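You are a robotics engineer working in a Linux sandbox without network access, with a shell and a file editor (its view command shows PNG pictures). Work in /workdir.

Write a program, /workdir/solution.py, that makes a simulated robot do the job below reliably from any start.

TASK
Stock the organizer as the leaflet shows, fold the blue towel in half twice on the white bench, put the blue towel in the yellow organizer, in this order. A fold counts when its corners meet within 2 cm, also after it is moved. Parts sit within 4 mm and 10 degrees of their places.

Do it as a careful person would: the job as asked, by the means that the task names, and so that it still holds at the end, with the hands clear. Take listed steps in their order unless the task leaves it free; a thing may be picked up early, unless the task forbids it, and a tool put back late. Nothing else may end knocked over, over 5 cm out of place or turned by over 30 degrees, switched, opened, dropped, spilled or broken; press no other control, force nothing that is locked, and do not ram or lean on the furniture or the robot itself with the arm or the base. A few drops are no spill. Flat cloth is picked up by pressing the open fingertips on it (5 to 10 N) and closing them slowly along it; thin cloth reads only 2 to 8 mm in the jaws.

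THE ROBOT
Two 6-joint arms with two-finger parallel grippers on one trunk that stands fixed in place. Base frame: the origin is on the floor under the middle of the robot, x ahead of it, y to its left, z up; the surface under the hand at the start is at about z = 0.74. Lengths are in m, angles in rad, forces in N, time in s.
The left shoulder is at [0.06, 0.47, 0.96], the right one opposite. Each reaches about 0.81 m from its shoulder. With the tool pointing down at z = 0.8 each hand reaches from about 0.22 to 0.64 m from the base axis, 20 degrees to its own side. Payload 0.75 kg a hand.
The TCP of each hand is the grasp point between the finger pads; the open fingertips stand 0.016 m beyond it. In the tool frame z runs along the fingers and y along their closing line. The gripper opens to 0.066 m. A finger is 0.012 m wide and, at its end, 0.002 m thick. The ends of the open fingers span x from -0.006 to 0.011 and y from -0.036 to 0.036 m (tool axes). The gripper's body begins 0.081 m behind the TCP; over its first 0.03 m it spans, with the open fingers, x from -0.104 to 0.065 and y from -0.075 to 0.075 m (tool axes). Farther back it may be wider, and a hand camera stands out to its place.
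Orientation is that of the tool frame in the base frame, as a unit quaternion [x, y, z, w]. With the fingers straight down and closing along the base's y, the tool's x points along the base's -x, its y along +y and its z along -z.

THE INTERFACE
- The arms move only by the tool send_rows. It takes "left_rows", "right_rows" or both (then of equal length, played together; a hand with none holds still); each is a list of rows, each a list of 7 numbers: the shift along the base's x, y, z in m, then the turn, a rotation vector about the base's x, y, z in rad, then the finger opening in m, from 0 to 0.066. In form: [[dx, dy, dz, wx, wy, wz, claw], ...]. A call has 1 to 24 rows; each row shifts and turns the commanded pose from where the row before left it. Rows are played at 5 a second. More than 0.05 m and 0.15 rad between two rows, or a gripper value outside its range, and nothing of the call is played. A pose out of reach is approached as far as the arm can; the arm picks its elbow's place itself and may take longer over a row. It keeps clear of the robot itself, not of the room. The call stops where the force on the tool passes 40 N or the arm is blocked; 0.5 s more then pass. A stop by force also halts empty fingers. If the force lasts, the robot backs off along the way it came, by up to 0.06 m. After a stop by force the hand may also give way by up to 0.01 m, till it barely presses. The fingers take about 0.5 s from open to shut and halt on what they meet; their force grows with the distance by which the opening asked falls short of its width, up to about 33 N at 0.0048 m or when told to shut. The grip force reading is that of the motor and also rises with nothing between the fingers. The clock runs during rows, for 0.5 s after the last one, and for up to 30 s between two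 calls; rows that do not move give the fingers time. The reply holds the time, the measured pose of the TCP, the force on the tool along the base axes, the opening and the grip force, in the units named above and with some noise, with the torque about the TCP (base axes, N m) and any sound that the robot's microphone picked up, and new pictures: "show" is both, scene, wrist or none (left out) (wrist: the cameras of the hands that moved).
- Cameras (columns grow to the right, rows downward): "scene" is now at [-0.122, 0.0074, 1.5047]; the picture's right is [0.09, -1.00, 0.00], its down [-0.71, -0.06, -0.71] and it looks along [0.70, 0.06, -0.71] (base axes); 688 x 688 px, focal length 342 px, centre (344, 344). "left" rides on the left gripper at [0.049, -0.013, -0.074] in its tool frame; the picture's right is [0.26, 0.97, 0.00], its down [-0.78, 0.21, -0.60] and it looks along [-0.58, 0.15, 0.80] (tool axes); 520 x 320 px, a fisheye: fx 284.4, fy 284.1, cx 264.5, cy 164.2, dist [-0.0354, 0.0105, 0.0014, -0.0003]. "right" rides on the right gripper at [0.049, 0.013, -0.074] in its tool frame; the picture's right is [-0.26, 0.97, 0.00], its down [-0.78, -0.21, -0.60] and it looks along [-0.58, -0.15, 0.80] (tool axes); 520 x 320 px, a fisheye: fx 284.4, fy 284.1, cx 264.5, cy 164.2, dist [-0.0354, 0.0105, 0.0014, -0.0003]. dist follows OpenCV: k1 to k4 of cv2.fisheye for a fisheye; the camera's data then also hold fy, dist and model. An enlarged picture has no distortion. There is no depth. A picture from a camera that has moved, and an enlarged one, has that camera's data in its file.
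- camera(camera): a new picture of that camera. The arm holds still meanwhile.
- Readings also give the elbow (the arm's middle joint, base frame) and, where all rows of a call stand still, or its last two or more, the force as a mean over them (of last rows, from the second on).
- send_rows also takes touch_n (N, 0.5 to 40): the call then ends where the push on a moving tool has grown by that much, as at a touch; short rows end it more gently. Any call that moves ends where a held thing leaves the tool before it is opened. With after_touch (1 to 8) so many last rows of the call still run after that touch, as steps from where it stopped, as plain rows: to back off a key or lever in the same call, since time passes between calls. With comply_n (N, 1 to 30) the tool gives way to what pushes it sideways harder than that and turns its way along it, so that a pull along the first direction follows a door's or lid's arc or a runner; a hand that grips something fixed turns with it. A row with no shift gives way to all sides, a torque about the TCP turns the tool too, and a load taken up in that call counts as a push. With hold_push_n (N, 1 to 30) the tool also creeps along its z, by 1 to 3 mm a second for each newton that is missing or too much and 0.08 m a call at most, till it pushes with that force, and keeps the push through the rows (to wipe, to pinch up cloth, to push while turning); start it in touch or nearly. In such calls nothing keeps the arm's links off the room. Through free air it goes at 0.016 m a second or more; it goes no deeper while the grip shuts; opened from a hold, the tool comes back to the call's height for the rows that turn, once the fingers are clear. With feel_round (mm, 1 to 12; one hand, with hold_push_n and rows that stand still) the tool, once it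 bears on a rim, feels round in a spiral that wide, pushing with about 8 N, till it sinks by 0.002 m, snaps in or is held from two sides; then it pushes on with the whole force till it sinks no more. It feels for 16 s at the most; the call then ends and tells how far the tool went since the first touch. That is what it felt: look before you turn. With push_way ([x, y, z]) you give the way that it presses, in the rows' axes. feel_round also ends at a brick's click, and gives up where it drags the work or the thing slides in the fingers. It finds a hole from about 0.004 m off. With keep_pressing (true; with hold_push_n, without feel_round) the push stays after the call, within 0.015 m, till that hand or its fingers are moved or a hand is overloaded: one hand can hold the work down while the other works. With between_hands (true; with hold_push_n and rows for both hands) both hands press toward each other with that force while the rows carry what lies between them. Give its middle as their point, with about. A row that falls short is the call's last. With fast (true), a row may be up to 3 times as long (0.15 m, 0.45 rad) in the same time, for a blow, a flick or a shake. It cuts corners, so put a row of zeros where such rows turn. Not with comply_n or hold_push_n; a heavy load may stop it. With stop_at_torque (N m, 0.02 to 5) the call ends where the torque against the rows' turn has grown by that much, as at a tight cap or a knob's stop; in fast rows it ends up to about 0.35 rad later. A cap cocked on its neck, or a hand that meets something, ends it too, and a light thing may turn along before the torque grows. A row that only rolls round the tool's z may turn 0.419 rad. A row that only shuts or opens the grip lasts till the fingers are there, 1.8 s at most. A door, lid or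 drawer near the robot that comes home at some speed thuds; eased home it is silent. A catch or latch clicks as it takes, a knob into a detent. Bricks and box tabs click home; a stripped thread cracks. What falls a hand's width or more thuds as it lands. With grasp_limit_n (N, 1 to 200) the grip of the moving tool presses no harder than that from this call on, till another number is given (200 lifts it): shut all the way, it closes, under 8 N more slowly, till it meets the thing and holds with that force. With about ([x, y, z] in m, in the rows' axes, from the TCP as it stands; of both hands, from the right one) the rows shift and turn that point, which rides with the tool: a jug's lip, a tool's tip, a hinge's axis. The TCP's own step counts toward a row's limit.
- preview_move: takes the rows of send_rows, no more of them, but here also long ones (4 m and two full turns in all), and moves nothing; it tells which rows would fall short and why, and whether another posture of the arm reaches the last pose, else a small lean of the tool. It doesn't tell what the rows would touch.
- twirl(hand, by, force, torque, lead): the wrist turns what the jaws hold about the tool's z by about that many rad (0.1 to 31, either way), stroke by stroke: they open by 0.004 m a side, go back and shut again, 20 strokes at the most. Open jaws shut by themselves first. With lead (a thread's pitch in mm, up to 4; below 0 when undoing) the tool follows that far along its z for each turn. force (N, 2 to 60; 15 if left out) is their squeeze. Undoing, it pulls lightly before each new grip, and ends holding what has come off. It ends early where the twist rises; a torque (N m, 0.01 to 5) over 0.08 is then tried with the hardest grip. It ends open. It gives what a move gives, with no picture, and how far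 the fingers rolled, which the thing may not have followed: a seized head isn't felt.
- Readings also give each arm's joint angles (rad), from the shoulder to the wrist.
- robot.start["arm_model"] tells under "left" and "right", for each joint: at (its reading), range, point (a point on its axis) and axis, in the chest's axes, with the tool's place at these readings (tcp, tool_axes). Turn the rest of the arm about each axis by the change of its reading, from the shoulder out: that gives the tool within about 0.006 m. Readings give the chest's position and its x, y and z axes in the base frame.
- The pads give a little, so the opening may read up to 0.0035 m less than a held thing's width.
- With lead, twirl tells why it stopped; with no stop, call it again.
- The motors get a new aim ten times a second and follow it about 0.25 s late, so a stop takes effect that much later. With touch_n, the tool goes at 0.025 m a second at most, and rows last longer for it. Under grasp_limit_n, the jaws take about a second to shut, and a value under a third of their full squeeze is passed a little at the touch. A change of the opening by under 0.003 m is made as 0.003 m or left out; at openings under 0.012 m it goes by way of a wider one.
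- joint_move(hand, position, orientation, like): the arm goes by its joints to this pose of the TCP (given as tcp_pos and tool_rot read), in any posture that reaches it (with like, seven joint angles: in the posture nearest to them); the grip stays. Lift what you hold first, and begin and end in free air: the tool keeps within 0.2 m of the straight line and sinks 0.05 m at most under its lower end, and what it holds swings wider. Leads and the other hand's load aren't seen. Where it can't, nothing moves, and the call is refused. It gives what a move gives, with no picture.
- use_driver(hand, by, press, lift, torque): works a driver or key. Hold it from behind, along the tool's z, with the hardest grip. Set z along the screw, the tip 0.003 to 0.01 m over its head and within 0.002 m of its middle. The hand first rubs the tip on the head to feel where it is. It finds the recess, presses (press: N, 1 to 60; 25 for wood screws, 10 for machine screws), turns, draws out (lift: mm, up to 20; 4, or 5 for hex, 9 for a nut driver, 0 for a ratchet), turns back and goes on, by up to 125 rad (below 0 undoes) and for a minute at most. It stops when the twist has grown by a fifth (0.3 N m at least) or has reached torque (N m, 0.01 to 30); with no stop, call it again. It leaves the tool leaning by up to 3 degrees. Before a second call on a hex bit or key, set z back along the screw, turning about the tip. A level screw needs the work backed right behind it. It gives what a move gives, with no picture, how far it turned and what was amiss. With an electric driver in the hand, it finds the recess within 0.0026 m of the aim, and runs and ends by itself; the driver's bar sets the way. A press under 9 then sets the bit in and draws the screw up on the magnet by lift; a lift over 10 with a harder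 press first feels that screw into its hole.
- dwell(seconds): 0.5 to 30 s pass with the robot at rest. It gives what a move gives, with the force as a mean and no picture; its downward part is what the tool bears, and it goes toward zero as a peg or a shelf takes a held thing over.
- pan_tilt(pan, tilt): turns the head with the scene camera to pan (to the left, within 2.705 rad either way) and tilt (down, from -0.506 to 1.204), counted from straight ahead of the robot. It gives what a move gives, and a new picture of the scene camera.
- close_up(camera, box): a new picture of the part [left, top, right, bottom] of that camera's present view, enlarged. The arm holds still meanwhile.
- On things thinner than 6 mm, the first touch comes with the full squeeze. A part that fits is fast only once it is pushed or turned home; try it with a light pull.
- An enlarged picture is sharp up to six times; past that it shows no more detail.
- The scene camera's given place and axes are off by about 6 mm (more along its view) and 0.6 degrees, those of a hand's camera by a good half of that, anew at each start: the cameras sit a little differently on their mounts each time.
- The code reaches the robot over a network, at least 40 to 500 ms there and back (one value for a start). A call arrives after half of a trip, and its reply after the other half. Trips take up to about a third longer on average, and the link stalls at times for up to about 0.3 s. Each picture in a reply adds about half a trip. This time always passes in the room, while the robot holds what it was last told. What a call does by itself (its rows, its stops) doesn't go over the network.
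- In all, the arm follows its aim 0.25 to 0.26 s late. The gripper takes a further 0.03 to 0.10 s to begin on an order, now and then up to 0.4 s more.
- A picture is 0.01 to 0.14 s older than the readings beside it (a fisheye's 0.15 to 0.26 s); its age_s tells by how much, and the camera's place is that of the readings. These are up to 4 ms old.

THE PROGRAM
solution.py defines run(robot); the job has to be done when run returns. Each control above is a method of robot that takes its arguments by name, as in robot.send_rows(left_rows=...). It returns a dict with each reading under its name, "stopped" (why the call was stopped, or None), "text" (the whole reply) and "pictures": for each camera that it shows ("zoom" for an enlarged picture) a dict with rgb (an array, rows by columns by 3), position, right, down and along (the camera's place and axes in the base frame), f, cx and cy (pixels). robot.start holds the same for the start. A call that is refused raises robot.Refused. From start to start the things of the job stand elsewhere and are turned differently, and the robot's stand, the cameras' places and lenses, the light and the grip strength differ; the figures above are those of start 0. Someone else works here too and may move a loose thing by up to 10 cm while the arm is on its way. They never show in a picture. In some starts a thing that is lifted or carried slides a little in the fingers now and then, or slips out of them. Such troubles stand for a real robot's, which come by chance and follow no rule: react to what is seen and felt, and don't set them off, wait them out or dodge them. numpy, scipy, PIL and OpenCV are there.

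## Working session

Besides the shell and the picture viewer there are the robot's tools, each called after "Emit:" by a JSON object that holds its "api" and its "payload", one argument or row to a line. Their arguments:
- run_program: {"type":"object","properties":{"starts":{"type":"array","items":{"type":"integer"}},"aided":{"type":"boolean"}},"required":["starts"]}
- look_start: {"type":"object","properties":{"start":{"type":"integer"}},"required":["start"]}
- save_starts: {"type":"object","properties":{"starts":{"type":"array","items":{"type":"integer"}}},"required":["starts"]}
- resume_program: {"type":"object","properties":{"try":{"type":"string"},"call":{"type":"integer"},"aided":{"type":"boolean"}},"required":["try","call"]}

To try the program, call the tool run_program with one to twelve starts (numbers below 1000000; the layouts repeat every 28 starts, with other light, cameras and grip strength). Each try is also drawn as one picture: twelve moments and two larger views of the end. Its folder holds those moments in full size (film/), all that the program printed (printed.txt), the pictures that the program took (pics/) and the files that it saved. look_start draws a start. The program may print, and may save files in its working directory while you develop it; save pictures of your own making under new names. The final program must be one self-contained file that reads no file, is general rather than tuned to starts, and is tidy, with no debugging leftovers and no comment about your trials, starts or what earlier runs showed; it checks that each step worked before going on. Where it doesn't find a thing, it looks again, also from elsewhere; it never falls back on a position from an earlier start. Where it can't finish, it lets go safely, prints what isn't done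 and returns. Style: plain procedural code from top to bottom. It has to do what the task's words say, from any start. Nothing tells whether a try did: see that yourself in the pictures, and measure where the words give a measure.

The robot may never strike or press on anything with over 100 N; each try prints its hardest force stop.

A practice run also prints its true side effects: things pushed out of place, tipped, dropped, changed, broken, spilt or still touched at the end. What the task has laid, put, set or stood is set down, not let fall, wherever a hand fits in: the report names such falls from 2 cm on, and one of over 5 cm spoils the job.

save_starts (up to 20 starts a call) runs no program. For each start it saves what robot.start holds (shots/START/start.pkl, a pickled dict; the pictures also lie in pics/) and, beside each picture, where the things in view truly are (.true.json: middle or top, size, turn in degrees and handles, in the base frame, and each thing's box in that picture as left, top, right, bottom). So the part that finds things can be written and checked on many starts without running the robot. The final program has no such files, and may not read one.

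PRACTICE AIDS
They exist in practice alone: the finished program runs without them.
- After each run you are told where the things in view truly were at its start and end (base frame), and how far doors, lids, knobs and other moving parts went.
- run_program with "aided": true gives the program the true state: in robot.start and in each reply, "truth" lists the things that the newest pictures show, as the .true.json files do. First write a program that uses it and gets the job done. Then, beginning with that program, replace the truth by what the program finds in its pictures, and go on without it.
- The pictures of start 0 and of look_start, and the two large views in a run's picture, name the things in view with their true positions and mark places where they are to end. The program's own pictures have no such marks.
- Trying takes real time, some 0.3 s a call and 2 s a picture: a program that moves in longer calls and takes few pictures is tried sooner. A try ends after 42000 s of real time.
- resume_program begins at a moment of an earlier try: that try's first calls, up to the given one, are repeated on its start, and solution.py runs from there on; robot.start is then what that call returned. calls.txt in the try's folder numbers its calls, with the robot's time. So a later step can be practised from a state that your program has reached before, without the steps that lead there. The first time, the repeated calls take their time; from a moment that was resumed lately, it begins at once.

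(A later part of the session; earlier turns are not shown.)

```bash
cd /workdir/dev; cat p6_fold.py
```

```text
# ---------------------------------------------------------------- folding the towel

def near_pair(corners):
    """The near corners of four."""
    edge = bearing(corners[3] - corners[0])
    return {hand: {'point': corners[k], 'inward': heading(edge - np.pi / 2 - SIDE[hand] * np.pi / 4)} for hand, k in (('left', 3), ('right', 0))}


def lies_as(outline, shares, leeway=1):
    """The corners of the towel and its sides' full lengths, if it lies flat with these shares of them ahead and across. Else None."""
    corners, missing, crooked = fit_sides(outline)
    log('   fit', shares, corners is not None and (mm(side_lengths(corners)), mm(missing), mm(crooked), mm(corners[0])))
    if crooked < 0.008 * leeway and missing.max() < 0.016 * leeway:
        for sides in (SIDES[::-1], SIDES):
            if np.abs(side_lengths(corners) - np.tile((sides * shares)[::-1], 2) - 0.002).max() < 0.013 * leeway:
                return corners, sides
    return None


def side_grip(hand, point, along, opening, lean=0):
    """A hand's pinch on this point near the towel's side. Or None."""
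    for yaw in bearing(-SIDE[hand] * along) + SIDE[hand] * np.array([0, 0.15, 0.3]):
        pose = level_tips(hand, at(point, CLOTH + 0.001), yaw, lean, 0.95)
        if pose is not None:
            return {'pose': pose, 'yaw': yaw, 'lean': np.arcsin(pose[1][:2, 2] @ heading(yaw)), 'opening': opening, 'drift': (0, 0)}
    return None


def flat_half(outline):
    """If the towel is spread and its near or far half lies flat: the middles of its sides, its length and its breadth. Else None."""
    corners = sorted(outline_corners(outline), key=lambda corner: corner['point'][0])
    for pair in ({'right': right, 'left': left} for right in corners for left in corners if left is not right):
        length, breadth = SIDES[::-1] if edge_length(pair) < 0.309 else SIDES
        inward = frame_of(pair)[1] * np.sign(frame_of(pair)[1] @ (centre_of(outline) - pair['right']['point']))
        within = length / 2 + 0.02 - (outline - pair['right']['point']) @ inward
        if (abs(turn_for(pair)) > 0.5 or abs(edge_length(pair) - breadth + 0.002) > 0.012 or within.min() > 0.065 - length / 2
                or area_of(outline) < (0.87 if inward[0] > 0 else 0.96) * SIDES.prod()):
            continue
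        half = outline[within > 0]
        found, missing, crooked = fit_sides(np.vstack([half, half + 2 * within[within > 0, None] * inward]))
        ends = [0, 3] if inward[0] > 0 else [1, 2]
        log('   half', ends, mm(edge_length(pair)), crooked < 1 and (mm(missing[ends]), mm(crooked)), mm(np.ptp(within)))
        if crooked < 0.0075 and missing[ends].max() < 0.02:
            for hand, point in zip(('right', 'left'), found[ends]):
                side = outline[np.argmin(norm(outline - point - length / 2 * inward))]
                pair[hand] = {'point': point + (length / 2 + 0.002) * unit(side - point)}
            return pair, length, breadth
    return None


def middle_grips(pair, layers):
    """Both hands' pinches on the line between two points of the towel's sides. Or None."""
    along, ahead = frame_of(pair)
    for leans in ([(0, 0)], [(0.25, 0.6), (0.25, 0.72), (0.35, 0.72)])[layers - 1]:
        grips = {hand: side_grip(hand, pair[hand]['point'] - SIDE[hand] * inset(hand, layers) * along - nearer(hand, layers) * ahead, along, 0.05, lean)
                 for hand, lean in zip(('left', 'right'), leans)}
        if all(grips.values()) and hands_gap(grips['left']['pose'], grips['right']['pose']) > 0.02:
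            return grips
    return None


def inset(hand, layers):
    """How far from its side the towel is pinched."""
    return PAR['in%d' % layers][hand == 'right']


def nearer(hand, layers):
    return PAR['near%d' % layers][hand == 'right']


def fold_across(robot, pair, length, layers):
    """Lifts the towel by the line between the middles of its sides and lays both halves down with their ends toward the robot.
    Tells whether it did."""
    along = frame_of(pair)[0]
    for hand, camera in hover(robot, middle_grips(pair, layers)).items():
        beyond = edge_in(camera, pair[hand]['point'], bearing(SIDE[hand] * along), CLOTH + 0.002 * (hand == 'right' and layers == 2))
        pair[hand]['point'] += (beyond or 0) * SIDE[hand] * along
        dump(camera, 'side_' + hand[0]); log('   side edge', hand, beyond and mm(beyond), mm(pair[hand]['point']))
    grips = middle_grips(pair, layers)
    if not grips:
        return False
    if layers == 2: log('  first', gathers(True))  #dev
    gather(robot, grips, PAR['push%d' % layers])
    if not all(map(holds_cloth, ARM)):
        let_go(robot, list(ARM), 0.05)
        return False
    if layers == 2: log('  gathered', gathers())  #dev
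    width, hang = edge_length(pair) - sum(inset(hand, layers) for hand in ARM) + PAR['taut'][layers - 1], length / 2 - 0.005
    log('   middle', layers, *[mm(tips(hand) - at(pair[hand]['point'], BENCH)) for hand in ARM], [round(float(ARM[hand]['lean']), 2) for hand in ARM], mm(span()), mm(edge_length(pair)), [ARM[hand]['width'] for hand in ARM])
    peek(robot, 'pinched', list(ARM) if layers > 1 else (), at_=at((pair['left']['point'] + pair['right']['point']) / 2, CLOTH), half=0.2)
    ends = {hand: tips(hand)[:2] + SIDE[hand] * along * (width - span()) / 2 for hand in ARM}
    y = fold_corner()[1] + edge_length(pair) / 2
    end = near_edge(y) + 0.03 + hang
    held = lead_cloth(robot, {hand: [[*ends[hand], BENCH + z, bearing(-SIDE[hand] * along)] for z in (0.04, hang + 0.015)] for hand in ARM}, 0.025)
    log('    span', mm(span()), mm(width), ARM['left']['width'])
    peek(robot, 'hang', at_=at((ends['left'] + ends['right']) / 2, 0.83), half=0.2)
    if not held or not lay_over_edge(robot, hang, width, y, end):
        drop_out(robot)
        return False
    peek(robot, 'landed', at_=np.array([end - 0.08, y, 0.75]), half=0.2)
    open_along(robot, np.array([1, 0]))
    leave_cloth(robot, list(ARM))
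    TOWEL.update(middle=np.array([end - length / 4, y]), loose=np.pi)
    return True


def open_along(robot, way):
    """Opens both hands while they go on a little way, which leaves the cloth lying."""
    send(robot, {hand: [(share * at(0.012 * way, 0.004), DOWN) for share in (0, 0.2, 0.6, 1, 1)] for hand in ARM},
         {hand: [0.012, 0.035, 0.05, 0.06] for hand in ARM})


def curling(hand, point, inward, side, bite, roll, lean=0):
    """The grip on an edge: the finger on one side rests on the towel, the other comes up to it along the bench. Or None."""
    yaw, opening = bearing(inward) - side * np.pi / 2, bite + 0.014
    pose = level_tips(hand, at(point + (bite - opening / 2) * inward, CLOTH + 0.001), yaw, lean, 0.95)
    return pose and {'pose': rolled(pose, yaw, side * roll), 'yaw': yaw, 'lean': lean, 'opening': opening, 'drift': opening / 2 * inward}


def side_middles(corners):
    return {'right': {'point': corners[:2].mean(0)}, 'left': {'point': corners[2:].mean(0)}}


def fold_again(robot, corners, length, breadth):
    """Turns the folded towel so that its open side faces left, and folds it across. Tells whether it did."""
    axis = bearing(corners[3] + corners[2] - corners[0] - corners[1])
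    for _ in range(4):
        if abs(axis) > 0.3 or middle_grips(side_middles(corners), 2) is None:
            if not wheel(robot, corners.mean(0), axis, 0.1, fold_corner() + [length / 2 - 0.03, breadth / 2 - 0.005], -axis - 0.03):
                return False
            TOWEL['loose'] = np.pi / 2
        elif fold_across(robot, side_middles(corners), length, 2):
            return True
        found = lies_as(look_at_towel(robot), [1, 0.5], 1.5)
        snap('turned'); log('  TURNED', true_gaps(), found is not None)
        if found is None:
            break
        corners = found[0]
        axis = bearing(corners[1] + corners[2] - corners[0] - corners[3])
    return False


def open_towel(robot, outline, state):
    """Does one thing toward laying the towel flat: spreads it from two corners, pulls it in, drags it by a corner or shakes it out."""
    (score, pair), folded = best_pair(outline), TOWEL['loose'] is not None
    enough = 0.28 * 0.7 ** len(state['drags']) * np.interp(area_of(outline) / SIDES.prod(), [0.55, 0.8], [1, 0.3])
    state['tries'] += 1
    if score < 0.28 and np.sum(outline[:, 0] < TOP['edges'][0] + 0.012) > 12 and state['pulls'] < 2:
        snap('pull %.2f' % score)
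        state['pulls'] += 1
        if pull_in(robot, outline):
            return
    drag = plan_drag(outline, state['drags']) if score < enough and not folded else None
    if state['tries'] > 7 + 3 * (score > 0.4) or (drag is None and score < 0.06):
        snap('shake %.2f' % score)
        shake_out(robot, outline)
        state.update(drags=[], tries=0, pulls=0)
    elif drag is not None:
        snap('drag %.2f' % score, [(drag['corner']['point'], drag['end'])])
        if not drag_towel(robot, drag):
            return
        state['drags'] = [(rot_z(drag['turn'])[:2, :2] @ way, 0.6 * weight) for way, weight in state['drags'] + [(-unit(drag['body']), 1.6)]]
    else:
        snap('pair %.2f' % score, [(pair['right']['point'], pair['left']['point'])])
        if not spread_towel(robot, pair, take_top_corner if folded else take_corner):
            return
        state.update(drags=[], pulls=0)
    TOWEL['missed'].clear()


def fold_towel(robot):
    """Opens the heap and folds the towel twice. Tells whether the folds came out right."""
    state, failed = {'drags': [], 'tries': 0, 'pulls': 0}, 0
    for _ in range(60):
        outline = look_at_towel(robot)
        log('LOOK', 'area %.2f' % (area_of(outline) / SIDES.prod()))
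        flat = flat_half(outline)
        if flat is None or middle_grips(flat[0], 1) is None or failed > 1:
            failed = 0
            open_towel(robot, outline, state)
            continue
        snap('fold')
        if not fold_across(robot, *flat[:2], 1):
            failed += 1
            continue
        state.update(tries=0)
        half = lies_as(look_at_towel(robot), [0.5, 1], 1.5)
        snap('F1'); log('FOLD1', true_gaps(), half is not None); corner_dumps(robot, 'F1c')
        if half is not None and pair_gap() > 0.028: continue  #dev
        if half is not None and fold_again(robot, half[0], flat[2], flat[1] / 2):
            quarter = lies_as(look_at_towel(robot), [0.5, 0.5], 1.3)
            snap('F2'); log('FOLD2', spread4(), true_gaps(), quarter is not None); corner_dumps(robot, 'F2c')
            if np.ptp(tc(), axis=0).max() < 0.06: inspect(robot, tc().mean(0)[:2], -np.pi / 4, 'F2', ['left'], True)  #dev
            if quarter is not None:
                return True
    return False


# ---------------------------------------------------------------- putting the towel away

TRAY, HALF_TRAY = np.array([0.055, 0]), np.array([0.106, 0.123])


def tray_entry():
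    """The heading over the tray's nearest free wall, and how far that wall is from the tray's middle."""
    walls = ((-np.pi / 2, HALF_TRAY[1]), (np.pi, HALF_TRAY[0]), (np.pi / 2, HALF_TRAY[1]))
    return min(((wrap(ORGANIZER['pose'][2] + way), half) for way, half in walls), key=lambda wall: abs(wall[0] + np.pi / 2))


def turn_to(robot, outline, front, goal, place):
    """Shoves the folded towel to a place, with the side that faces the heading front toward the heading goal.
    Returns its outline and that side's heading."""
    for _ in range(3):
        middle, _, _, angle = box_of(outline)
        front += wrap(4 * (angle - front)) / 4
        turn = wrap(goal - front)
        if abs(turn) < 0.22 and norm(place - middle) < 0.035:
            break
        if not any(shove(robot, middle, middle + share * (place - middle), turn) for share in (1, 0.7, 0.4, 0)):
            shove(robot, middle, place, 0)
            turn = 0
        outline, front = look_at_towel(robot), front + turn
        log('  TURNED', true_gaps(), box_of(outline))
    return outline, front + wrap(4 * (box_of(outline)[3] - front)) / 4


def crease_grip(point, front, bite=0.02):
    return curling('right', point, -heading(front), 1, bite, 0.2)


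def take_crease(robot, outline, front):
    """Takes the folded towel by the very edge of the crease that faces this heading. Tells whether it holds it."""
    middle, way = box_of(outline)[0], heading(front)
    point = middle + ((outline - middle) @ way)[np.abs(cross(way, outline - middle)) < 0.01].max() * way
    for bite in (0.02, 0.027):
        grip = crease_grip(point, front, bite)
        beyond = grip and edge_in(hover(robot, {'right': grip})['right'], point, front, CLOTH + 0.005)
        log('   crease', beyond)
        point = point + (beyond or 0) * way
        grip = crease_grip(point, front, bite)
        if beyond is not None and grip and close_on_cloth(robot, {'right': grip}, 8, 0.006):
            return True
    return False


def draw_into_tray(robot, depth):
    """Draws the held towel, which is so deep, over the wall into the tray and lets go."""
    (entry, half), tray = tray_entry(), on_organizer(TRAY + [0.012, 0], 0)[:2]
    peek(robot, 'T1', ['right'])
    end = min(depth / 2 - 0.01, half - 0.045)
    stations = ((-half - 0.027, 0.8), (-0.05, 0.8), (end, 0.78), (end, FLOOR + 0.014))
    lead_cloth(robot, {'right': [[*tips('right')[:2], 0.785, ARM['right']['yaw']]]
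                       + [[*(tray + along * heading(entry)), z, entry + np.pi / 2] for along, z in stations]}, 0.02)
    peek(robot, 'T3', ['right'])
    let_go(robot, ['right'], 0.036)
    TOWEL.update(middle=tray, loose=entry + 3 * np.pi / 4)


def beyond_tray(outline):
    """How far the outline reaches over the tray's walls."""
    return (np.abs(in_organizer(outline) - TRAY) - HALF_TRAY).max()


def put_towel_in(robot):
    """Puts the folded towel, whose last crease faces ahead, in the tray. Tells whether it lies within the walls."""
    front, outline = 0, look_at_towel(robot)
    for _ in range(6):
        (entry, half), tray, middle = tray_entry(), on_organizer(TRAY, 0)[:2], box_of(outline)[0]
        if beyond_tray(outline) < 0.006:
            return True
        if beyond_tray(middle[None]) < -0.03:
            shove(robot, middle, tray, 0, FLOOR + 0.002)
        else:
            if organizer_gap(outline).min() > -0.02:
                place = tray - (half + 0.125) * heading(entry)
                while crease_grip(place + 0.11 * heading(entry) + [0.02, 0.02], entry) is None and place[0] > 0.4:
                    place = place - [0.01, 0]
                outline, front = turn_to(robot, outline, front, entry, place)
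                snap('staged')
                TOWEL['loose'] = front + 3 * np.pi / 4
            front += wrap(4 * (box_of(outline)[3] - front)) / 4
            if take_crease(robot, outline, front):
                draw_into_tray(robot, np.ptp(outline @ heading(front)))
        outline = look_at_towel(robot)
        snap('T', mid=(0.52, -0.15)); log('PUT', true_gaps(), box_of(outline), mm(beyond_tray(outline)))
    return beyond_tray(outline) < 0.006
```

```bash
cd /workdir/dev; cat p5_towel.py | head -420
```

```text
# ---------------------------------------------------------------- seeing the towel

CLOTH = BENCH + 0.002
SIDES = np.array([0.297, 0.333])
# Where the towel is, where grips on it have failed, and toward which heading its corners lie while it is folded.
TOWEL = {'middle': np.array([0.5, 0.3]), 'missed': [], 'loose': None}


def is_blue(rgb):
    colour = cv2.GaussianBlur(rgb.astype(np.float32), (0, 0), 0.7)
    return (colour[..., 2] > 1.25 * colour[..., 0] + 4) & (colour[..., 2] > 1.05 * colour[..., 1])


def area_of(outline):
    return cross(outline, np.roll(outline, -1, 0)).sum() / 2


def centre_of(outline):
    ahead = np.roll(outline, -1, 0)
    return cross(outline, ahead) @ (outline + ahead) / (6 * area_of(outline))


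def towel_outline(camera):
    """The outline of the towel on the bench, counterclockwise in steps of 2 mm."""
    grid = level_grid((0.55, 0.2), 0.68, 0.001, CLOTH)[260:-300]
    blue = is_blue(sample(camera, grid)) & (grid[..., :2] @ TOP['inward'][1] > TOP['edges'][1])
    blue = cv2.morphologyEx(blue.astype(np.uint8), cv2.MORPH_CLOSE, np.ones((3, 3)))
    contours = cv2.findContours(blue, cv2.RETR_EXTERNAL, cv2.CHAIN_APPROX_NONE)[0]
    contour = max(contours, key=cv2.contourArea, default=None)
    if contour is None or cv2.contourArea(contour) < 4000:
        return None
    points = grid[contour[:, 0, 1], contour[:, 0, 0], :2]
    points = (np.roll(points, 1, 0) + points + np.roll(points, -1, 0)) / 3
    if area_of(points) < 0:
        points = points[::-1]
    along = np.r_[0, np.cumsum(norm(np.diff(points, axis=0)))]
    return np.column_stack([np.interp(np.arange(0, along[-1], 0.002), along, points[:, k]) for k in (0, 1)])


def outline_corners(outline):
    """The points of the outline that can be taken between the fingers, with how much each is like a true corner."""
    ahead, behind = np.roll(outline, -14, 0) - outline, np.roll(outline, 14, 0) - outline
    angles = np.arctan2(cross(ahead, behind), (ahead * behind).sum(1)) % (2 * np.pi)
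    found = []
    for index in np.argsort(angles):
        if angles[index] > 2.45:
            break
        if any(norm(outline[index] - other['point']) < 0.04 for other in found):
            continue
        straight = []
        for way in (1, -1):
            side = outline[(index + way * np.arange(2, 160)) % len(outline)]
            lengths = [n for n in range(8, 158, 6) if np.abs(cross(side[:n] - side[0], unit(side[n] - side[0]))).max() < 0.004]
            straight.append(0.002 * max(lengths, default=4))
        square = np.exp(-((angles[index] - np.pi / 2) / 0.6) ** 2)
        found.append({'point': outline[index], 'inward': unit(unit(ahead[index]) + unit(behind[index])),
                      'angle': angles[index], 'straight': straight,
                      'quality': square * (0.4 + 0.3 * sum(min(length / 0.15, 1) for length in straight))})
    return found


def edge_length(pair):
    return norm(pair['left']['point'] - pair['right']['point'])


def frame_of(pair):
    """The ways along the edge between two corners, from right to left, and away from the robot."""
    along = unit(pair['left']['point'] - pair['right']['point'])
    return along, np.array([along[1], -along[0]])


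def box_of(outline):
    """The smallest box round an outline: its middle, its long and short side and the long one's heading."""
    middle, (a, b), angle = cv2.minAreaRect(outline.astype(np.float32))
    return np.array(middle), max(a, b), min(a, b), np.radians(angle) + np.pi / 2 * (b > a)


def fit_sides(outline):
    """Where the outline's four sides meet, counterclockwise from near right, how much of each corner is missing, and how crooked the sides are."""
    middle, _, _, angle = box_of(outline)
    turn = rot_z(wrap(4 * angle) / 4)[:2, :2]
    local = (outline - middle) @ turn
    room, lines, crooked = np.abs(local).max(0) - np.abs(local), [], 0
    for axis, sign in ((0, -1), (1, -1), (0, 1), (1, 1)):
        points = local[(sign * local[:, axis] > 0) & (room[:, axis] < 0.06) & (room[:, 1 - axis] > 0.035)]
        if len(points) < 20:
            return None, np.full(4, np.inf), np.inf
        slope, offset = np.polyfit(points[:, 1 - axis], points[:, axis], 1)
        crooked = max(crooked, np.abs(points[:, axis] - slope * points[:, 1 - axis] - offset).max())
        lines.append(np.r_[np.roll([1, -slope], axis), -offset])
    meets = np.cross(lines, np.roll(lines, -1, 0))
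    corners = middle + meets[:, :2] / meets[:, 2:] @ turn.T
    return corners, cKDTree(outline).query(corners)[0], crooked


def side_lengths(corners):
    """The lengths of the near, right, far and left side."""
    return norm(corners - np.roll(corners, 1, 0))


def look_at_towel(robot):
    """The towel's outline in the scene camera's view."""
    stand_aside(robot)
    middle = at(TOWEL['middle'], CLOTH)
    for half in (0.25, 0.36, 0.6, 0.3):
        camera = scene_zoom(robot, middle, half)
        outline = towel_outline(camera)
        if outline is not None:
            middle = at(centre_of(outline), CLOTH)
            pixels = project(camera, np.column_stack([outline, np.full(len(outline), CLOTH)]))
            if pixels.min() > 4 and (pixels.max(0) < np.subtract(camera['rgb'].shape[1::-1], 5)).all():
                TOWEL['middle'] = middle[:2]
                TOWEL['camera'] = camera  #dev
                learn_offset(outline)  #dev
                return outline
    raise GiveUp('the towel is not to be seen')


def corner_in(camera, corner, within=0.025):
    """Where a camera shows this corner, or None."""
    grid = level_grid(corner['point'], within + 0.007, 0.0005, CLOTH)
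    blue = cv2.morphologyEx(is_blue(sample(camera, grid)).astype(np.uint8), cv2.MORPH_OPEN, np.ones((3, 3)))
    shifts = grid[blue > 0, :2] - corner['point']
    if len(shifts) < 200:
        return None
    depth = shifts @ corner['inward'] + 0.3 * np.abs(cross(shifts, corner['inward']))
    shift = shifts[depth < depth.min() + 0.001].mean(0)
    return corner['point'] + shift if norm(shift) < within else None


def edge_in(camera, point, front, level=CLOTH):
    """How far beyond a point a camera shows the towel's edge that faces this heading. Or None."""
    steps = np.stack(np.meshgrid(np.arange(0.025, -0.025, -0.0005), np.arange(-0.025, 0.025, 0.001)), -1)
    blue = is_blue(sample(camera, on_organizer(steps, level, np.r_[point, front])))
    rows = blue.any(1) & ~blue[:, 0]
    return np.percentile(steps[0, np.argmax(blue[rows], 1), 0], 70) if rows.sum() > 15 else None


# ---------------------------------------------------------------- handling cloth

BODY_RIMS = np.array([np.add(middle, np.multiply(half, (x, y, 1))) for middle, half in BODY for x in (-1, 1)
                      for y in np.linspace(-1, 1, int(half[1] / 0.012) + 1)])


def leaning(hand, point, axes, toward, angles, tip=None):
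    """The poses with the fingertips at a point that lean further by these angles toward a heading, and which of them are possible."""
    axes = rot_z(toward) @ rot_y(-angles) @ rot_z(-toward) @ axes
    positions = point - np.einsum('nij,nj->ni', axes, low_tip(axes) if tip is None else tip + 0 * axes[:, 0])
    fine = reaches(hand, positions, axes) & reaches(hand, positions - 0.008 * UP, axes)
    return positions, axes, fine & (sunk(TOP['heights'], BODY_RIMS, positions, axes) < -0.006)


def reaching(hand, point, yaw, lean=0, pitch=0, toward=None, most=1.2, tip=None):
    """The pose with the fingertips at a point that leans so much, or more or less toward a heading as the reach asks for. Or None."""
    toward = bearing(point - SHOULDER[hand]) if toward is None else toward
    more = np.arange(-max(lean, 0), most, 0.02)
    positions, axes, fine = leaning(hand, point, rot_y(pitch) @ tool(yaw, lean), toward, more, tip)
    best = np.argmin(np.abs(more) + 25 * strain(hand, positions, axes) + 10 * ~fine)
    return (positions[best], axes[best]) if fine.any() else None


def level_tips(hand, point, yaw, lean=0, most=0.8):
    """As reaching, with both fingertips at the same height."""
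    outward = heading(yaw) @ (point - SHOULDER[hand])[:2] > 0
    return reaching(hand, point, yaw, lean, 0, yaw if outward else yaw + np.pi, most - lean if outward else min(most, 0.5))


def effort(hand, pose):
    return np.arccos(min(-pose[1][2, 2], 1)) + 15 * strain(hand, *pose)


def rolled(pose, yaw, angle):
    """The pose turned about its fingertips so that the finger to the left of the heading yaw stands higher."""
    axes = rot(angle * at(heading(yaw), 0)) @ pose[1]
    return pose[0] + (pose[1] - axes) @ low_tip(axes), axes


def tips(hand):
    return point_of(hand, ARM[hand]['tip'])


def holds_cloth(hand):
    return 'tip' in ARM[hand] and ARM[hand]['width'] > 0.0008


def follow_on(robot, paths, **options):
    """Follows the paths to their ends, also where the joints' friction is read as a force and stops the call."""
    count, done = max(map(len, paths.values())), 0
    paths = {hand: [tcp(hand)] + path + path[-1:] * (count - len(path)) for hand, path in paths.items()}
    for _ in range(3):
        reply = follow(robot, {hand: path[done + 1:] for hand, path in paths.items()}, **options)
        if not reply['stopped']:
            break
        done = min(np.argmin(sum(norm([pose[0] for pose in path] - tcp(hand)[0]) for hand, path in paths.items())), count - 1)
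    return reply


def hover(robot, grips, show='wrist'):
    """Brings each hand's open fingertips over the pose of its grip. Returns the hands' cameras."""
    paths = {}
    for hand, grip in grips.items():
        (position, axes), path = grip['pose'], [tcp(hand)]
        if norm((path[0][0] - position)[:2]) > 0.05:
            path += line(hand, path[-1], (at(position, 0.89) - 0.03 * axes[:, 2] * [1, 1, 0], axes), 0.048)
        paths[hand] = path[1:] + line(hand, path[-1], (position + 0.035 * UP, axes), 0.048)
        ARM[hand]['grip'] = grip['opening']
    if not show:
        return follow_on(robot, paths)
    pictures = follow_on(robot, {hand: path + path[-1:] * 3 for hand, path in paths.items()}, show=show)['pictures']
    return {hand: hand_camera(pictures[hand], hand, ARM[hand]['read'], ARM[hand]['error']) if hand in pictures
            else hand_view(robot, hand) for hand in grips}


def press_down(robot, grips, within=None):
    """Sets the fingertips down from just over their poses, making up for where the joints' friction leaves them."""
    poses = {hand: grip['pose'] for hand, grip in grips.items()}
    follow(robot, {hand: line(hand, tcp(hand), (position + (0.005 if within else 0.01) * UP, axes), 0.02) for hand, (position, axes) in poses.items()})
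    for hand, (position, axes) in poses.items() if within else ():
        log('    over', mm(tcp(hand)[0] - position))
        aim(robot, hand, low_tip(axes), position + axes @ low_tip(axes), within)
        log('    aimed', mm(tcp(hand)[0] + tcp(hand)[1] @ low_tip(axes) - position - axes @ low_tip(axes)))
    depths = {hand: np.interp(norm(tcp(hand)[0] - SHOULDER[hand]), [0.35, 0.55], [0.004, 0.007]) for hand in grips}
    if within:
        follow(robot, {hand: [(at(tcp(hand)[0], position[2] - depths[hand] / 2), tcp(hand)[1])] for hand, (position, _) in poses.items()})
    else:
        follow(robot, {hand: line(hand, tcp(hand), (position - at(0.5 * (tcp(hand)[0] - position), depths[hand]), axes), 0.007)
                       for hand, (position, axes) in poses.items()})
    for hand, grip in grips.items():
        ARM[hand].update(tip=low_tip(grip['pose'][1]), yaw=grip['yaw'], lean=grip.get('lean', 0), pitch=0, inner=grip.get('inner', 0))
    log('    down', *[(mm(tips(hand) - p - a @ low_tip(a)), mm(turn_between(a, tcp(hand)[1]))) for hand, (p, a) in poses.items()])


def bear_down(robot, grips, push):
    """Builds up the push under the fingertips and makes up for how the soft arms bend under it, so that both fingers bear alike."""
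    for ahead in (push, 0, 0, 0, 0):
        commands, slants = {}, []
        for hand, grip in grips.items():
            (position, axes), outward = tcp(hand), at(unit((tcp(hand)[0] - SHOULDER[hand])[:2]), 0)
            slants.append(axes[2, 1] - grip['pose'][1][2, 1])
            turn = 0.002 * ahead * np.cross(UP, outward) + 1.3 * slants[-1] * np.cross(UP, axes[:, 1])
            commands[hand] = [(-0.0008 * share * ahead * outward, rot(share * turn) @ DOWN) for share in (0, 0.3, 0.6, 1, 1)]
        log('    bear', *[(mm(tips(hand) - grip['pose'][0] - grip['pose'][1] @ ARM[hand]['tip']), mm(slant), int(ARM[hand]['force'][2])) for slant, (hand, grip) in zip(slants, grips.items())])
        if not ahead and np.abs(slants).max() < 0.004:
            break
        send(robot, commands, {hand: [ARM[hand]['grip']] * 4 for hand in grips}, hold_push_n=push, push_way=[0, 0, -1])


def rub(robot, goals, push, step=0.007):
    """Moves each hand's fingers slowly to an opening while their tips press and drift by a shift."""
    start = {hand: ARM[hand]['grip'] for hand in goals}
    shares = np.linspace(0, 1, int(max(abs(opening - start[hand]) for hand, (opening, _) in goals.items()) / step) + 2)
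    for _ in range(3):
        shares = np.r_[shares[0], shares[0], shares, 1]
        reply = send(robot, {hand: [(share * at(drift, 0), DOWN) for share in shares] for hand, (_, drift) in goals.items()},
                     {hand: start[hand] + (opening - start[hand]) * shares[1:] for hand, (opening, _) in goals.items()},
                     hold_push_n=push, push_way=[0, 0, -1])
        if not reply['stopped']:
            break
        done = min((ARM[hand]['width'] - start[hand]) / (opening - start[hand]) for hand, (opening, _) in goals.items())
        shares = np.unique(np.r_[shares[shares > done], 1])
    for hand, (opening, _) in goals.items():
        ARM[hand]['slack'][1], ARM[hand]['grip'] = 1, opening
    log('    rubbed', *[(mm(tips(hand)), ARM[hand]['width']) for hand in goals])


def raise_tips(robot, hands, height):
    follow_on(robot, {hand: line(hand, tcp(hand), (tcp(hand)[0] + (BENCH + height - tips(hand)[2]) * UP, tcp(hand)[1]), 0.012)
                      for hand in hands})


def leave_cloth(robot, hands):
    """Raises the hands, which open wide once they are off the cloth."""
    level = max(tips(hand)[2] for hand in hands) - BENCH
    if min(ARM[hand]['grip'] for hand in hands) < 0.045:
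        raise_tips(robot, hands, level + 0.012)
        send(robot, {hand: [ARM[hand]['read']] * 2 for hand in hands}, {hand: [0.05] for hand in hands})
    raise_tips(robot, hands, level + 0.05)
    for hand in hands:
        del ARM[hand]['tip']


def let_go(robot, hands, opening=0.03):
    send(robot, {hand: [ARM[hand]['read']] * 3 for hand in hands}, {hand: [0.012, opening] for hand in hands})
    leave_cloth(robot, hands)


def close_on_cloth(robot, grips, push=7, step=0.007):
    """Presses the open fingertips down and closes them slowly. Tells whether all of them hold cloth, and else lets go."""
    press_down(robot, grips)
    rub(robot, {hand: (0, grip['drift']) for hand, grip in grips.items()}, push, step)
    raise_tips(robot, grips, 0.014)
    log('    closed', *[(hand, ARM[hand]['width'], nearest_true(tips(hand))) for hand in grips])
    if all(map(holds_cloth, grips)):
        return True
    let_go(robot, list(grips))
    return False


def gather(robot, grips, push):
    """Pinches up a ridge midway between each hand's fingertips, which stay where they were set."""
    press_down(robot, grips, 0.001)
    for _ in range(4):
        widths = {hand: min(ARM[hand]['width'], grip['opening']) for hand, grip in grips.items()}
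        if max(widths.values()) > 0.02:
            bear_down(robot, grips, push)
        count = int(max(widths.values()) / 0.007) + 2
        reply = send(robot, {hand: [ARM[hand]['read']] * count for hand in grips}, {hand: np.linspace(widths[hand], 0, count)[1:] for hand in grips})
        log('    shut', *[(mm(tips(hand) - grip['pose'][0] - grip['pose'][1] @ ARM[hand]['tip']), ARM[hand]['width'], int(ARM[hand]['force'][2])) for hand, grip in grips.items()])
        for hand in grips:
            ARM[hand]['slack'][1], ARM[hand]['grip'] = 1, ARM[hand]['width'] * bool(reply['stopped'])
        if not reply['stopped']:
            break
    raise_tips(robot, grips, 0.014)


def grip_yaw(hand, corner, turn, across=False):
    """The yaw for taking a corner that is then turned by so much, closing along its middle line or across it. Or None."""
    point, options = at(corner['point'] + (0.024 if across else 0.008) * corner['inward'], CLOTH), []
    outward = bearing(point - SHOULDER[hand])
    for skew in (0, 0.25, -0.25) + (0.5, -0.5) * across:
        for half in (0, np.pi):
            yaw = outward + wrap(bearing(corner['inward']) + np.pi / 2 * (not across) + skew + half - outward)
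            pose = level_tips(hand, point, yaw, most=0.8 if across else 0.5)
            twist = max(abs(yaw - outward), abs(yaw + turn - outward))
            if pose is not None and twist < 2.6:
                options.append((effort(hand, pose) + abs(skew) + 0.1 * twist, yaw))
    return min(options, default=(0, None))[1]


def can_take(hand, corner, turn):
    free = room_at(corner['point']) > 0.01 and organizer_gap(corner['point']) > 0.035
    return ((free or beyond_tray(corner['point'] + 0.03 * corner['inward']) < -0.025)
            and any(grip_yaw(hand, corner, turn, across) is not None for across in (False, True)))


def nip(robot, hand, corner, turn):
    """Takes a corner by its tip, with one finger on the cloth and the other pressed on the bench just outside it."""
    corner, yaw = dict(corner), grip_yaw(hand, corner, turn)
    if yaw is None:
        return False
    side = np.sign(heading(yaw + np.pi / 2) @ corner['inward'])
    for bite in (0.026, 0.03):
        middle = bite * corner['inward'] - (bite + 0.01) / 2 * side * heading(yaw + np.pi / 2)
        pose = level_tips(hand, at(corner['point'] + middle, CLOTH), yaw, most=0.56)
        grip = {'pose': pose, 'yaw': yaw, 'opening': bite + 0.01, 'drift': (0, 0)}
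        seen = None if pose is None else corner_in(hover(robot, {hand: grip})[hand], corner)
        if seen is None:
            log('   nip: not seen', hand, pose is None)
            break
        log('   nip', hand, 'seen', mm(seen - corner['point']), 'effort %.2f' % effort(hand, pose), nearest_true(at(seen, CLOTH)))
        grip['pose'] = rolled((pose[0] + at(seen - corner['point'], 0), pose[1]), yaw, 0.05 * side)
        grip['inner'] = side
        if close_on_cloth(robot, {hand: grip}, step=0.013):
            return True
        corner['point'] = seen
    return False


def pinch(robot, hand, corner, turn, inset=0.026, opening=OPEN):
    """Takes a corner with a finger on either side of it."""
    yaw = grip_yaw(hand, corner, turn, across=True)
    pose = None if yaw is None else level_tips(hand, at(corner['point'] + inset * corner['inward'], CLOTH), yaw)
    if pose is None:
        return False
    log('   pinch', hand, 'effort %.2f' % effort(hand, pose), nearest_true(at(corner['point'], CLOTH)))
    grip = {'pose': pose, 'yaw': yaw, 'opening': opening, 'drift': (0, 0)}
    seen = corner_in(hover(robot, {hand: grip})[hand], corner)
    if seen is not None:
        grip['pose'] = pose[0] + at(seen - corner['point'], 0), pose[1]
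    return close_on_cloth(robot, {hand: grip}, step=0.01)


def take_corner(robot, hand, corner, turn):
    if nip(robot, hand, corner, turn) or pinch(robot, hand, corner, turn) or pinch(robot, hand, corner, turn, 0.036):
        return True
    TOWEL['missed'].append(corner['point'])
    return False


def take_top_corner(robot, hand, corner, turn):
    """Takes only the uppermost layer at a corner, if it can."""
    return pinch(robot, hand, corner, turn, 0.03, 0.04) or take_corner(robot, hand, corner, turn)


def cloth_path(hand, points):
    """The poses that bring the holding fingertips to these points (x, y, z, yaw, lean, pitch), as far as they reach."""
    path = [tcp(hand)]
    for point in np.array(points):
        pose = reaching(hand, point[:3], *point[3:], tip=ARM[hand]['tip'])
        if pose is None: log('    OUT OF REACH', hand, point)  #dev
        path.append(pose or path[-1])
    return path[1:]


def lead_cloth(robot, ways, step=0.03):
    """Leads the held cloth through each hand's points (x, y, z, yaw and maybe lean and pitch). Tells whether all of them still hold it."""
    starts = {hand: [*tips(hand), ARM[hand]['yaw'], ARM[hand]['lean'], ARM[hand]['pitch']] for hand in ways}
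    ways = {hand: np.array([starts[hand]] + [[*point, *starts[hand][len(point):]] for point in way]) for hand, way in ways.items()}
    lengths = np.max([norm(np.diff(way, axis=0) * [1, 1, 1, 0.2, 0.2, 0.2]) for way in ways.values()], axis=0)
    along = np.r_[0, np.cumsum(lengths + 1e-6)]
    shares, paths = np.linspace(0, along[-1], int(along[-1] / step) + 2)[1:], {}
    for hand, way in ways.items():
        paths[hand] = cloth_path(hand, np.column_stack([np.interp(shares, along, column) for column in way.T]))
        ARM[hand]['yaw'], ARM[hand]['lean'], ARM[hand]['pitch'] = way[-1, 3:]
    follow_on(robot, paths)
    return all(map(holds_cloth, ways))


def smooth_out(robot, hands):
    """Sets the held corners down where they are and lets go, stroking those that are held by their tips outward."""
    for _ in range(2):
        if max(abs(tips(hand)[2] - CLOTH - 0.004) for hand in hands) > 0.003:
            lead_cloth(robot, {hand: [[*tips(hand)[:2], CLOTH + 0.004, ARM[hand]['yaw']]] for hand in hands}, 0.012)
    send(robot, {hand: [ARM[hand]['read']] * 2 for hand in hands}, {hand: [0.012 if ARM[hand]['inner'] else 0.05] for hand in hands})
    ends = {hand: tips(hand)[:2] - 0.019 * ARM[hand]['inner'] * heading(ARM[hand]['yaw'] + np.pi / 2) for hand in hands if ARM[hand]['inner']}
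    if ends:
        lead_cloth(robot, {hand: [[*end, CLOTH + z, ARM[hand]['yaw']] for z in (0.003, -0.003)] for hand, end in ends.items()}, 0.007)
    leave_cloth(robot, hands)
```

```bash
cd /workdir/dev; cat p5_towel.py | tail -n +421
```

```text
def shove(robot, point, end, turn, level=CLOTH):
    """Presses the open fingertips on the towel and slides and turns it with them. Tells whether a hand reaches."""
    shares = np.linspace(0, 1, int(max(norm(end - point) / 0.02, abs(turn) / 0.1)) + 2)

    def path(hand, yaw, shares):
        return [level_tips(hand, at(point + share * (end - point), level), yaw + share * turn) for share in shares]

    options = []
    for hand in ARM:
        for yaw in bearing((point + end) / 2 - SHOULDER[hand][:2]) - turn / 2 + np.linspace(-1.2, 1.2, 9):
            poses = path(hand, yaw, np.linspace(0, 1, 7))
            if all(pose is not None for pose in poses):
                options.append((max(effort(hand, pose) for pose in poses), hand, yaw))
    if not options:
        return False
    _, hand, yaw = min(options)
    poses = [pose for pose in path(hand, yaw, shares) if pose is not None]
    grips = {hand: {'pose': (poses[0][0] + 0.002 * UP, poses[0][1]), 'yaw': yaw, 'opening': OPEN}}
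    hover(robot, grips)
    press_down(robot, grips)
    lower = min(tips(hand)[2] - level - 0.002, 0.01) * UP
    follow(robot, {hand: [(position + lower, axes) for position, axes in poses[:1] + poses]}, hold_push_n=14, push_way=[0, 0, -1])
    log('   shoved', hand, mm(tcp(hand)[0] - poses[-1][0]), mm(turn_between(poses[-1][1], tcp(hand)[1])), ARM[hand]['force'])
    leave_cloth(robot, [hand])
    TOWEL['middle'] = end
    return True


def hands_gap(left, right):
    points = gripper_points(0.03)[::3]
    return cKDTree(left[0] + points @ left[1].T).query(right[0] + points @ right[1].T)[0].min()


def wheel(robot, middle, axis, half, place, turn):
    """Presses a hand on each end of the towel, so far from its middle along the heading axis,
    and slides and turns it with both, keeping it taut. Tells whether they reach."""
    def path(hand, yaw, count):
        return [reaching(hand, at(middle + share * (place - middle) + SIDE[hand] * (half + min(0.03 * share, 0.007)) * heading(axis + share * turn),
                                  CLOTH), yaw + share * turn, most=0.9) for share in np.linspace(0, 1, count)]

    options = {hand: [(yaw, path(hand, yaw, 6)) for yaw in axis + np.arange(-4, 4) * np.pi / 4] for hand in ARM}
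    options = {hand: [(yaw, poses) for yaw, poses in found if None not in poses and abs(yaw_of(hand, poses[-1]) - yaw_of(hand, poses[0]) - turn) < 1]
               for hand, found in options.items()}
    choices = [(min(min(map(hands_gap, left, right)), 0.06) - 0.01 * max(effort('left', pose) for pose in left)
                - 0.01 * max(effort('right', pose) for pose in right) - 0.002 * (abs(yaw_of('left', left[0])) + abs(yaw_of('right', right[0]) - 1)), a, b)
               for a, left in options['left'] for b, right in options['right'] if min(map(hands_gap, left, right)) > 0.025]
    if not choices:
        return False
    yaws = dict(zip(ARM, max(choices)[1:]))
    paths = {hand: path(hand, yaw, int(max(norm(place - middle) / 0.02, abs(turn) / 0.1)) + 4) for hand, yaw in yaws.items()}
    log('   wheel', max(choices), axis, turn)
    grips = {hand: {'pose': (poses[0][0] + 0.002 * UP, poses[0][1]), 'yaw': yaws[hand], 'opening': 0} for hand, poses in paths.items()}
    hover(robot, grips, None)
    press_down(robot, grips)
    follow(robot, {hand: [(position + min(tips(hand)[2] - CLOTH - 0.002, 0.01) * UP, axes) for position, axes in poses[:1] * 2 + poses]
                   for hand, poses in paths.items()}, hold_push_n=8, push_way=[0, 0, -1])
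    log('   wheeled', *[(mm(tcp(hand)[0] - paths[hand][-1][0]), ARM[hand]['force']) for hand in ARM])
    leave_cloth(robot, list(ARM))
    TOWEL['middle'] = place
    return True


# ---------------------------------------------------------------- pulling the towel open

def room_at(points):
    """How far points are inside the free part of the bench."""
    return np.min([bench_margin(points), organizer_gap(points), leaflet_gap(points)], axis=0)


def within_reach(hand, points):
    return (0.2 < norm(points - SHOULDER[hand][:2])) & (norm(points - SHOULDER[hand][:2]) < 0.655)


def worth_trying(outline):
    """The outline's corners other than the ends of a fold, those counting less where a grip has failed."""
    return [dict(corner, quality=corner['quality'] * 0.2 ** sum(norm(corner['point'] - point) < 0.03 for point in TOWEL['missed']))
            for corner in outline_corners(outline) if TOWEL['loose'] is None or corner['inward'] @ heading(TOWEL['loose']) < -0.4]


def trail(body, way, lengths):
    """A flat thing is dragged by a point, its middle lying at body from there. Returns its turn and its travel."""
    arm = 1.2 * norm(body)
    before = wrap(bearing(-body) - way)
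    after = 2 * np.arctan(np.tan(before / 2) * np.exp(-lengths / arm))
    return after - before, lengths + arm * np.log(np.cos(before / 2) ** 2 / np.cos(after / 2) ** 2)


def possible_drags(hand, hull, centre, corner):
    """For each drag by this corner that the room allows: its end, the towel's turn and the towel's travel."""
    point, lengths, drags = corner['point'], np.arange(0.04, 0.5, 0.025), []
    least = min(room_at(hull).min() - 0.02, 0.0)
    for way in bearing(point - centre) + np.radians(np.arange(-90, 91, 10)):
        turns, travels = trail(centre - point, way, lengths)
        ends = point + lengths[:, None] * heading(way)
        hulls = ends[:, None] + (hull - point) @ np.swapaxes(rot_z(turns), 1, 2)[:, :2, :2]
        fine = (room_at(hulls).min(1) > least) & (room_at(ends) > 0.035) & within_reach(hand, ends) & (organizer_gap(ends) > 0.055)
        for k in range(np.argmin(np.r_[fine, False])):
            drags.append({'hand': hand, 'corner': corner, 'end': ends[k], 'turn': turns[k], 'travel': travels[k],
                          'way': way, 'hull': hulls[k], 'body': centre - point})
    return drags


def carried(drag, points):
    return drag['end'] + (points - drag['corner']['point']) @ rot_z(drag['turn'])[:2, :2].T


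def plan_drag(outline, history):
    """The drag that pulls out the most cloth or brings a corner to the right hand, also counting the next one. Or None."""
    hull = cv2.approxPolyDP(cv2.convexHull(outline.astype(np.float32)), 0.006, True)[:, 0].astype(float)
    centre, corners = centre_of(outline), worth_trying(outline)
    for corner in corners:
        out = unit(corner['point'] - centre)
        corner['short'] = max(norm(SIDES) - np.ptp(hull @ out), 0)
        corner['fresh'] = 1 / (1 + 3 * sum(weight * max(out @ way, 0) ** 4 for way, weight in history))

    def gain(drag):
        corner, right = drag['corner'], SHOULDER['right'][:2]
        spread = min(drag['travel'], 1.6 * corner['short'] + 0.02, 0.28)
        handed = ramp(norm(drag['end'] - right), 0.68, 0.6) - ramp(norm(corner['point'] - right), 0.68, 0.6)
        return corner['quality'] * corner['fresh'] * (spread + 0.25 * max(handed, 0)) * (1 - 0.25 * abs(drag['turn']))

    best = (0, None)
    for corner in corners:
        hand = next((hand for hand in ARM if can_take(hand, corner, 0)), None)
        drags = sorted(possible_drags(hand, hull, centre, corner) if hand else [], key=lambda drag: -gain(drag))
        for drag in drags[:6] + drags[6::12]:
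            later = [0]
            for other in corners:
                moved = dict(other, point=carried(drag, other['point']))
                if other is not corner and other['quality'] > 0.25 and within_reach('left', moved['point']) and room_at(moved['point']) > 0.01:
                    later += map(gain, possible_drags('left', drag['hull'], carried(drag, centre), moved))
            score = gain(drag) + 0.3 * max(later) + 0.1 * min(room_at(drag['hull']).min(), 0)
            if score > best[0]:
                best = (score, drag)
    return best[1]


def drag_towel(robot, drag):
    hand, corner = drag['hand'], drag['corner']
    if not take_corner(robot, hand, corner, drag['turn']):
        return False
    start, way = tips(hand)[:2], []
    length = norm(drag['end'] - start)
    for gone in np.linspace(0, length, 8)[1:]:
        way.append([*(start + gone * unit(drag['end'] - start)), CLOTH + min(0.014, 0.004 + 0.2 * (length - gone)),
                    ARM[hand]['yaw'] + trail(drag['body'], drag['way'], gone)[0]])
    lead_cloth(robot, {hand: way})
    smooth_out(robot, [hand])
    TOWEL['middle'] = carried(drag, corner['point'] + drag['body'])
    return True


def fold_corner():
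    """Where the towel's near right corner is to lie for folding."""
    x = max(TOP['edges'][0] + 0.04, 0.3)
    return np.array([x, max(organizer_corners()[:, 1].max() + 0.04, np.interp(x, [0.3, 0.4], [0.01, -0.04]))])


def hang_out(robot, hand):
    """Lifts the towel by the one hand that holds it till it hangs free, and draws it out on the bench."""
    (x, y), start, yaw = fold_corner(), tips(hand)[:2], wrap(ARM[hand]['yaw'])
    first, last = ((x + 0.1, y + 0.05), (x + 0.12, y + 0.42)) if hand == 'left' else ((x + 0.06, y + 0.08), (x + 0.16, y + 0.06))
    first, last, ARM[hand]['yaw'] = np.array(first), np.array(last), yaw
    end = -0.5 * SIDE[hand] + np.clip(yaw + 0.5 * SIDE[hand], -1.2, 1.2)
    ARM[hand]['lean'], TOWEL['loose'] = 0, None
    lead_cloth(robot, {hand: [[*start, max(tips(hand)[2], BENCH + 0.12), yaw], [start[0], max(start[1], first[1] - 0.1), BENCH + 0.35, end],
                              [*first, BENCH + 0.45, end]]}, 0.04)
    robot.dwell(seconds=1)
    lead_cloth(robot, {hand: [[*(first + share * (last - first)), BENCH + z, end]
                              for share, z in ((0.12, 0.39), (0.45, 0.24), (0.85, 0.08), (1, 0.02))]})
    smooth_out(robot, [hand])
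    TOWEL['middle'] = (first + last) / 2


def shake_out(robot, outline):
    """Hangs a tangled towel from one point, which leaves a true corner lying free at its other end."""
    corners = sorted(worth_trying(outline), key=lambda corner: -corner['quality'])
    for hand, corner in [(hand, corner) for hand in ARM for corner in corners if corner['quality'] > 0.15 and can_take(hand, corner, 0)][:1]:
        if take_top_corner(robot, hand, corner, 0):
            return hang_out(robot, hand)
    inside = outline[::10] + 0.03 * unit(centre_of(outline) - outline[::10])
    for hand in ARM:
        for point in inside[np.argsort(-room_at(inside))]:
            yaw = bearing(point - SHOULDER[hand][:2])
            pose = level_tips(hand, at(point, CLOTH + 0.003), yaw)
            if (pose is not None and (room_at(point) > 0.02 or beyond_tray(point) < -0.04)
                    and all(norm(point - missed) > 0.03 for missed in TOWEL['missed'])):
                grips = {hand: {'pose': pose, 'yaw': yaw, 'opening': OPEN, 'drift': (0, 0)}}
                hover(robot, grips)
                TOWEL['missed'].append(point)
                return close_on_cloth(robot, grips, step=0.013) and hang_out(robot, hand)
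    raise GiveUp('the towel lies out of reach')


def turn_for(pair):
    return wrap(np.pi / 2 - bearing(pair['left']['point'] - pair['right']['point']))


def best_pair(outline):
    """The two corners, one for each hand, that most likely are the ends of one edge. Returns that likelihood too."""
    corners, best = worth_trying(outline), (0, None)
    for pair in ({'right': right, 'left': left} for right in corners for left in corners if left is not right):
        edge, turn = bearing(pair['left']['point'] - pair['right']['point']), turn_for(pair)
        angles = np.array([wrap(edge - bearing(pair['right']['inward'])), wrap(bearing(pair['left']['inward']) - edge - np.pi)])
        square = np.exp(-np.sum(((angles * np.sign(angles.sum()) - np.pi / 4) / 0.55) ** 2))
        score = (np.sqrt(pair['left']['quality'] * pair['right']['quality']) * (0.25 + 0.75 * square) * (1 - 0.1 * abs(turn))
                 * ramp(edge_length(pair), 0.18, 0.27) * ramp(edge_length(pair), 0.36, 0.34)
                 * np.prod([ramp(norm(pair[hand]['point'] - SHOULDER[hand][:2]), 0.95, 0.58) for hand in ARM]))
        if score > best[0] and abs(turn) < 1.9 and all(can_take(hand, pair[hand], turn) for hand in ARM):
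            best = (score, pair)
    return best


def lead_edge(robot, stations, width, y, step=0.03):
    """Carries the edge held by both hands through stations (x, z over the bench), square to the robot, so wide and about y."""
    edge = tips('left') - tips('right')
    start = np.r_[(tips('left') + tips('right')) / 2, norm(edge), wrap(bearing(edge) - np.pi / 2)]
    goals = np.array([[x, y, BENCH + z, width, 0] for x, z in stations])
    states = np.vstack([np.linspace(start, goals[0], 7)[1:], goals[1:]])
    return lead_cloth(robot, {hand: [[*(state[:2] + SIDE[hand] * state[3] / 2 * heading(state[4] + np.pi / 2)), state[2],
                                      ARM[hand]['yaw'] + state[4] - start[4]] for state in states] for hand in ARM}, step)


def near_edge(y):
    return (TOP['edges'][0] - TOP['inward'][0, 1] * y) / TOP['inward'][0, 0]


def lay_over_edge(robot, hang, width, y, end):
    """Lowers the end of what hangs so long from the hands in front of the bench, and draws it over the edge onto the bench
    till the hands are at the end. So it comes to lie smooth, with nothing tucked under."""
    edge, rest = near_edge(y), hang - 0.06
    x = max(edge - 0.055, 0.215)
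    lead_edge(robot, [(x + 0.04, hang + 0.005), (x - 0.005, hang + 0.005)], width, y)
    note(robot.dwell(seconds=0.6))
    lead_edge(robot, [(x, rest)], width, y, 0.02)
    peek(robot, 'gap', at_=np.array([x + 0.03, y, BENCH + hang / 2]), half=0.22)
    return lead_edge(robot, [(edge + 0.25 * rest, 0.82 * rest), (edge + 0.68 * rest, 0.45 * rest + 0.01), (min(edge + rest, end - 0.04), 0.035),
                             (end - 0.025, 0.016), (end, 0.01)], width, y, 0.025)


def drop_out(robot):
    """Lays the towel down after a hand has lost it."""
    for hand in ARM:
        if 'tip' in ARM[hand] and not holds_cloth(hand):
            let_go(robot, [hand])
    for hand in ARM:
        if 'tip' in ARM[hand]:
            stand_aside(robot)
            hang_out(robot, hand)


def span():
    return norm(tips('left') - tips('right'))


def draw_taut(robot):
    """Parts the hands till the edge between them holds them back."""
    def part(step):
        before = span()
        lead_cloth(robot, {'left': [[*(tips('left') + [0, step, 0]), ARM['left']['yaw']]]}, 0.008)
        log('     part', mm(span()), mm(span() - before), ARM['left']['force'])
        return span() - before

    while span() < 0.315 and part(0.015) > 0.009:
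        pass
    part(-0.008)


def corner_again(robot, corner):
    """The corner as it lies now that the towel may have been shifted."""
    outline = towel_outline(scene_zoom(robot, at(corner['point'], CLOTH), 0.25))
    alike = [other for other in (outline_corners(outline) if outline is not None else [])
             if other['inward'] @ corner['inward'] > 0.7 and norm(other['point'] - corner['point']) < 0.07]
    return min(alike, key=lambda other: norm(other['point'] - corner['point']), default=corner)


def spread_towel(robot, pair, take):
    """Hangs the towel from two corners and lays it on the bench with them far from the robot. Tells whether it took hold."""
    if not take(robot, 'right', pair['right'], turn_for(pair)):
        return False
    if not take(robot, 'left', corner_again(robot, pair['left']), turn_for(pair)):
        smooth_out(robot, ['right'])
        return False
    (near, right), width, TOWEL['loose'] = fold_corner(), np.clip(span() - 0.01, 0.2, 0.29), None
    log('   spread', mm(edge_length(pair)), mm(span()), [ARM[hand]['width'] for hand in ARM])
    if (lead_cloth(robot, {hand: [[*tips(hand)[:2], BENCH + 0.08, ARM[hand]['yaw']]] for hand in ARM})
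            and lead_edge(robot, [(near, 0.33)], width, right + 0.012 + width / 2, 0.04)):
        draw_taut(robot)
    if not all(map(holds_cloth, ARM)):
        drop_out(robot)
        return True
    width, length = span(), SIDES[int(span() < 0.302)]
    y = right + 0.012 + width / 2
    end = min(near_edge(y) + length + 0.012, 0.045 + np.sqrt(0.73 ** 2 - (right + 0.482) ** 2))
    lay_over_edge(robot, length - 0.01, width, y, end)
    peek(robot, 'laid', at_=np.array([end - 0.15, y, CLOTH]), half=0.24)
    for hand in ARM:
        ARM[hand]['inner'] = abs(ARM[hand]['inner']) * np.sign(heading(ARM[hand]['yaw'] + np.pi / 2) @ [-1, -SIDE[hand]])
    smooth_out(robot, list(ARM))
    TOWEL['middle'] = np.array([end - length / 2, y])
    return True


def pull_in(robot, outline):
    """Draws a towel that hangs over the bench's near edge farther onto it. Tells whether there was room."""
    middle, way = centre_of(outline), min(room_at(outline[outline[:, 0] > outline[:, 0].mean()] + [0.07, 0]).min() + 0.06, 0.07)
    point = middle + [0.25 * np.ptp(outline[:, 0]), 0]
    return way > 0.02 and any(shove(robot, place, place + [way, 0], 0) for place in (point, middle))
```

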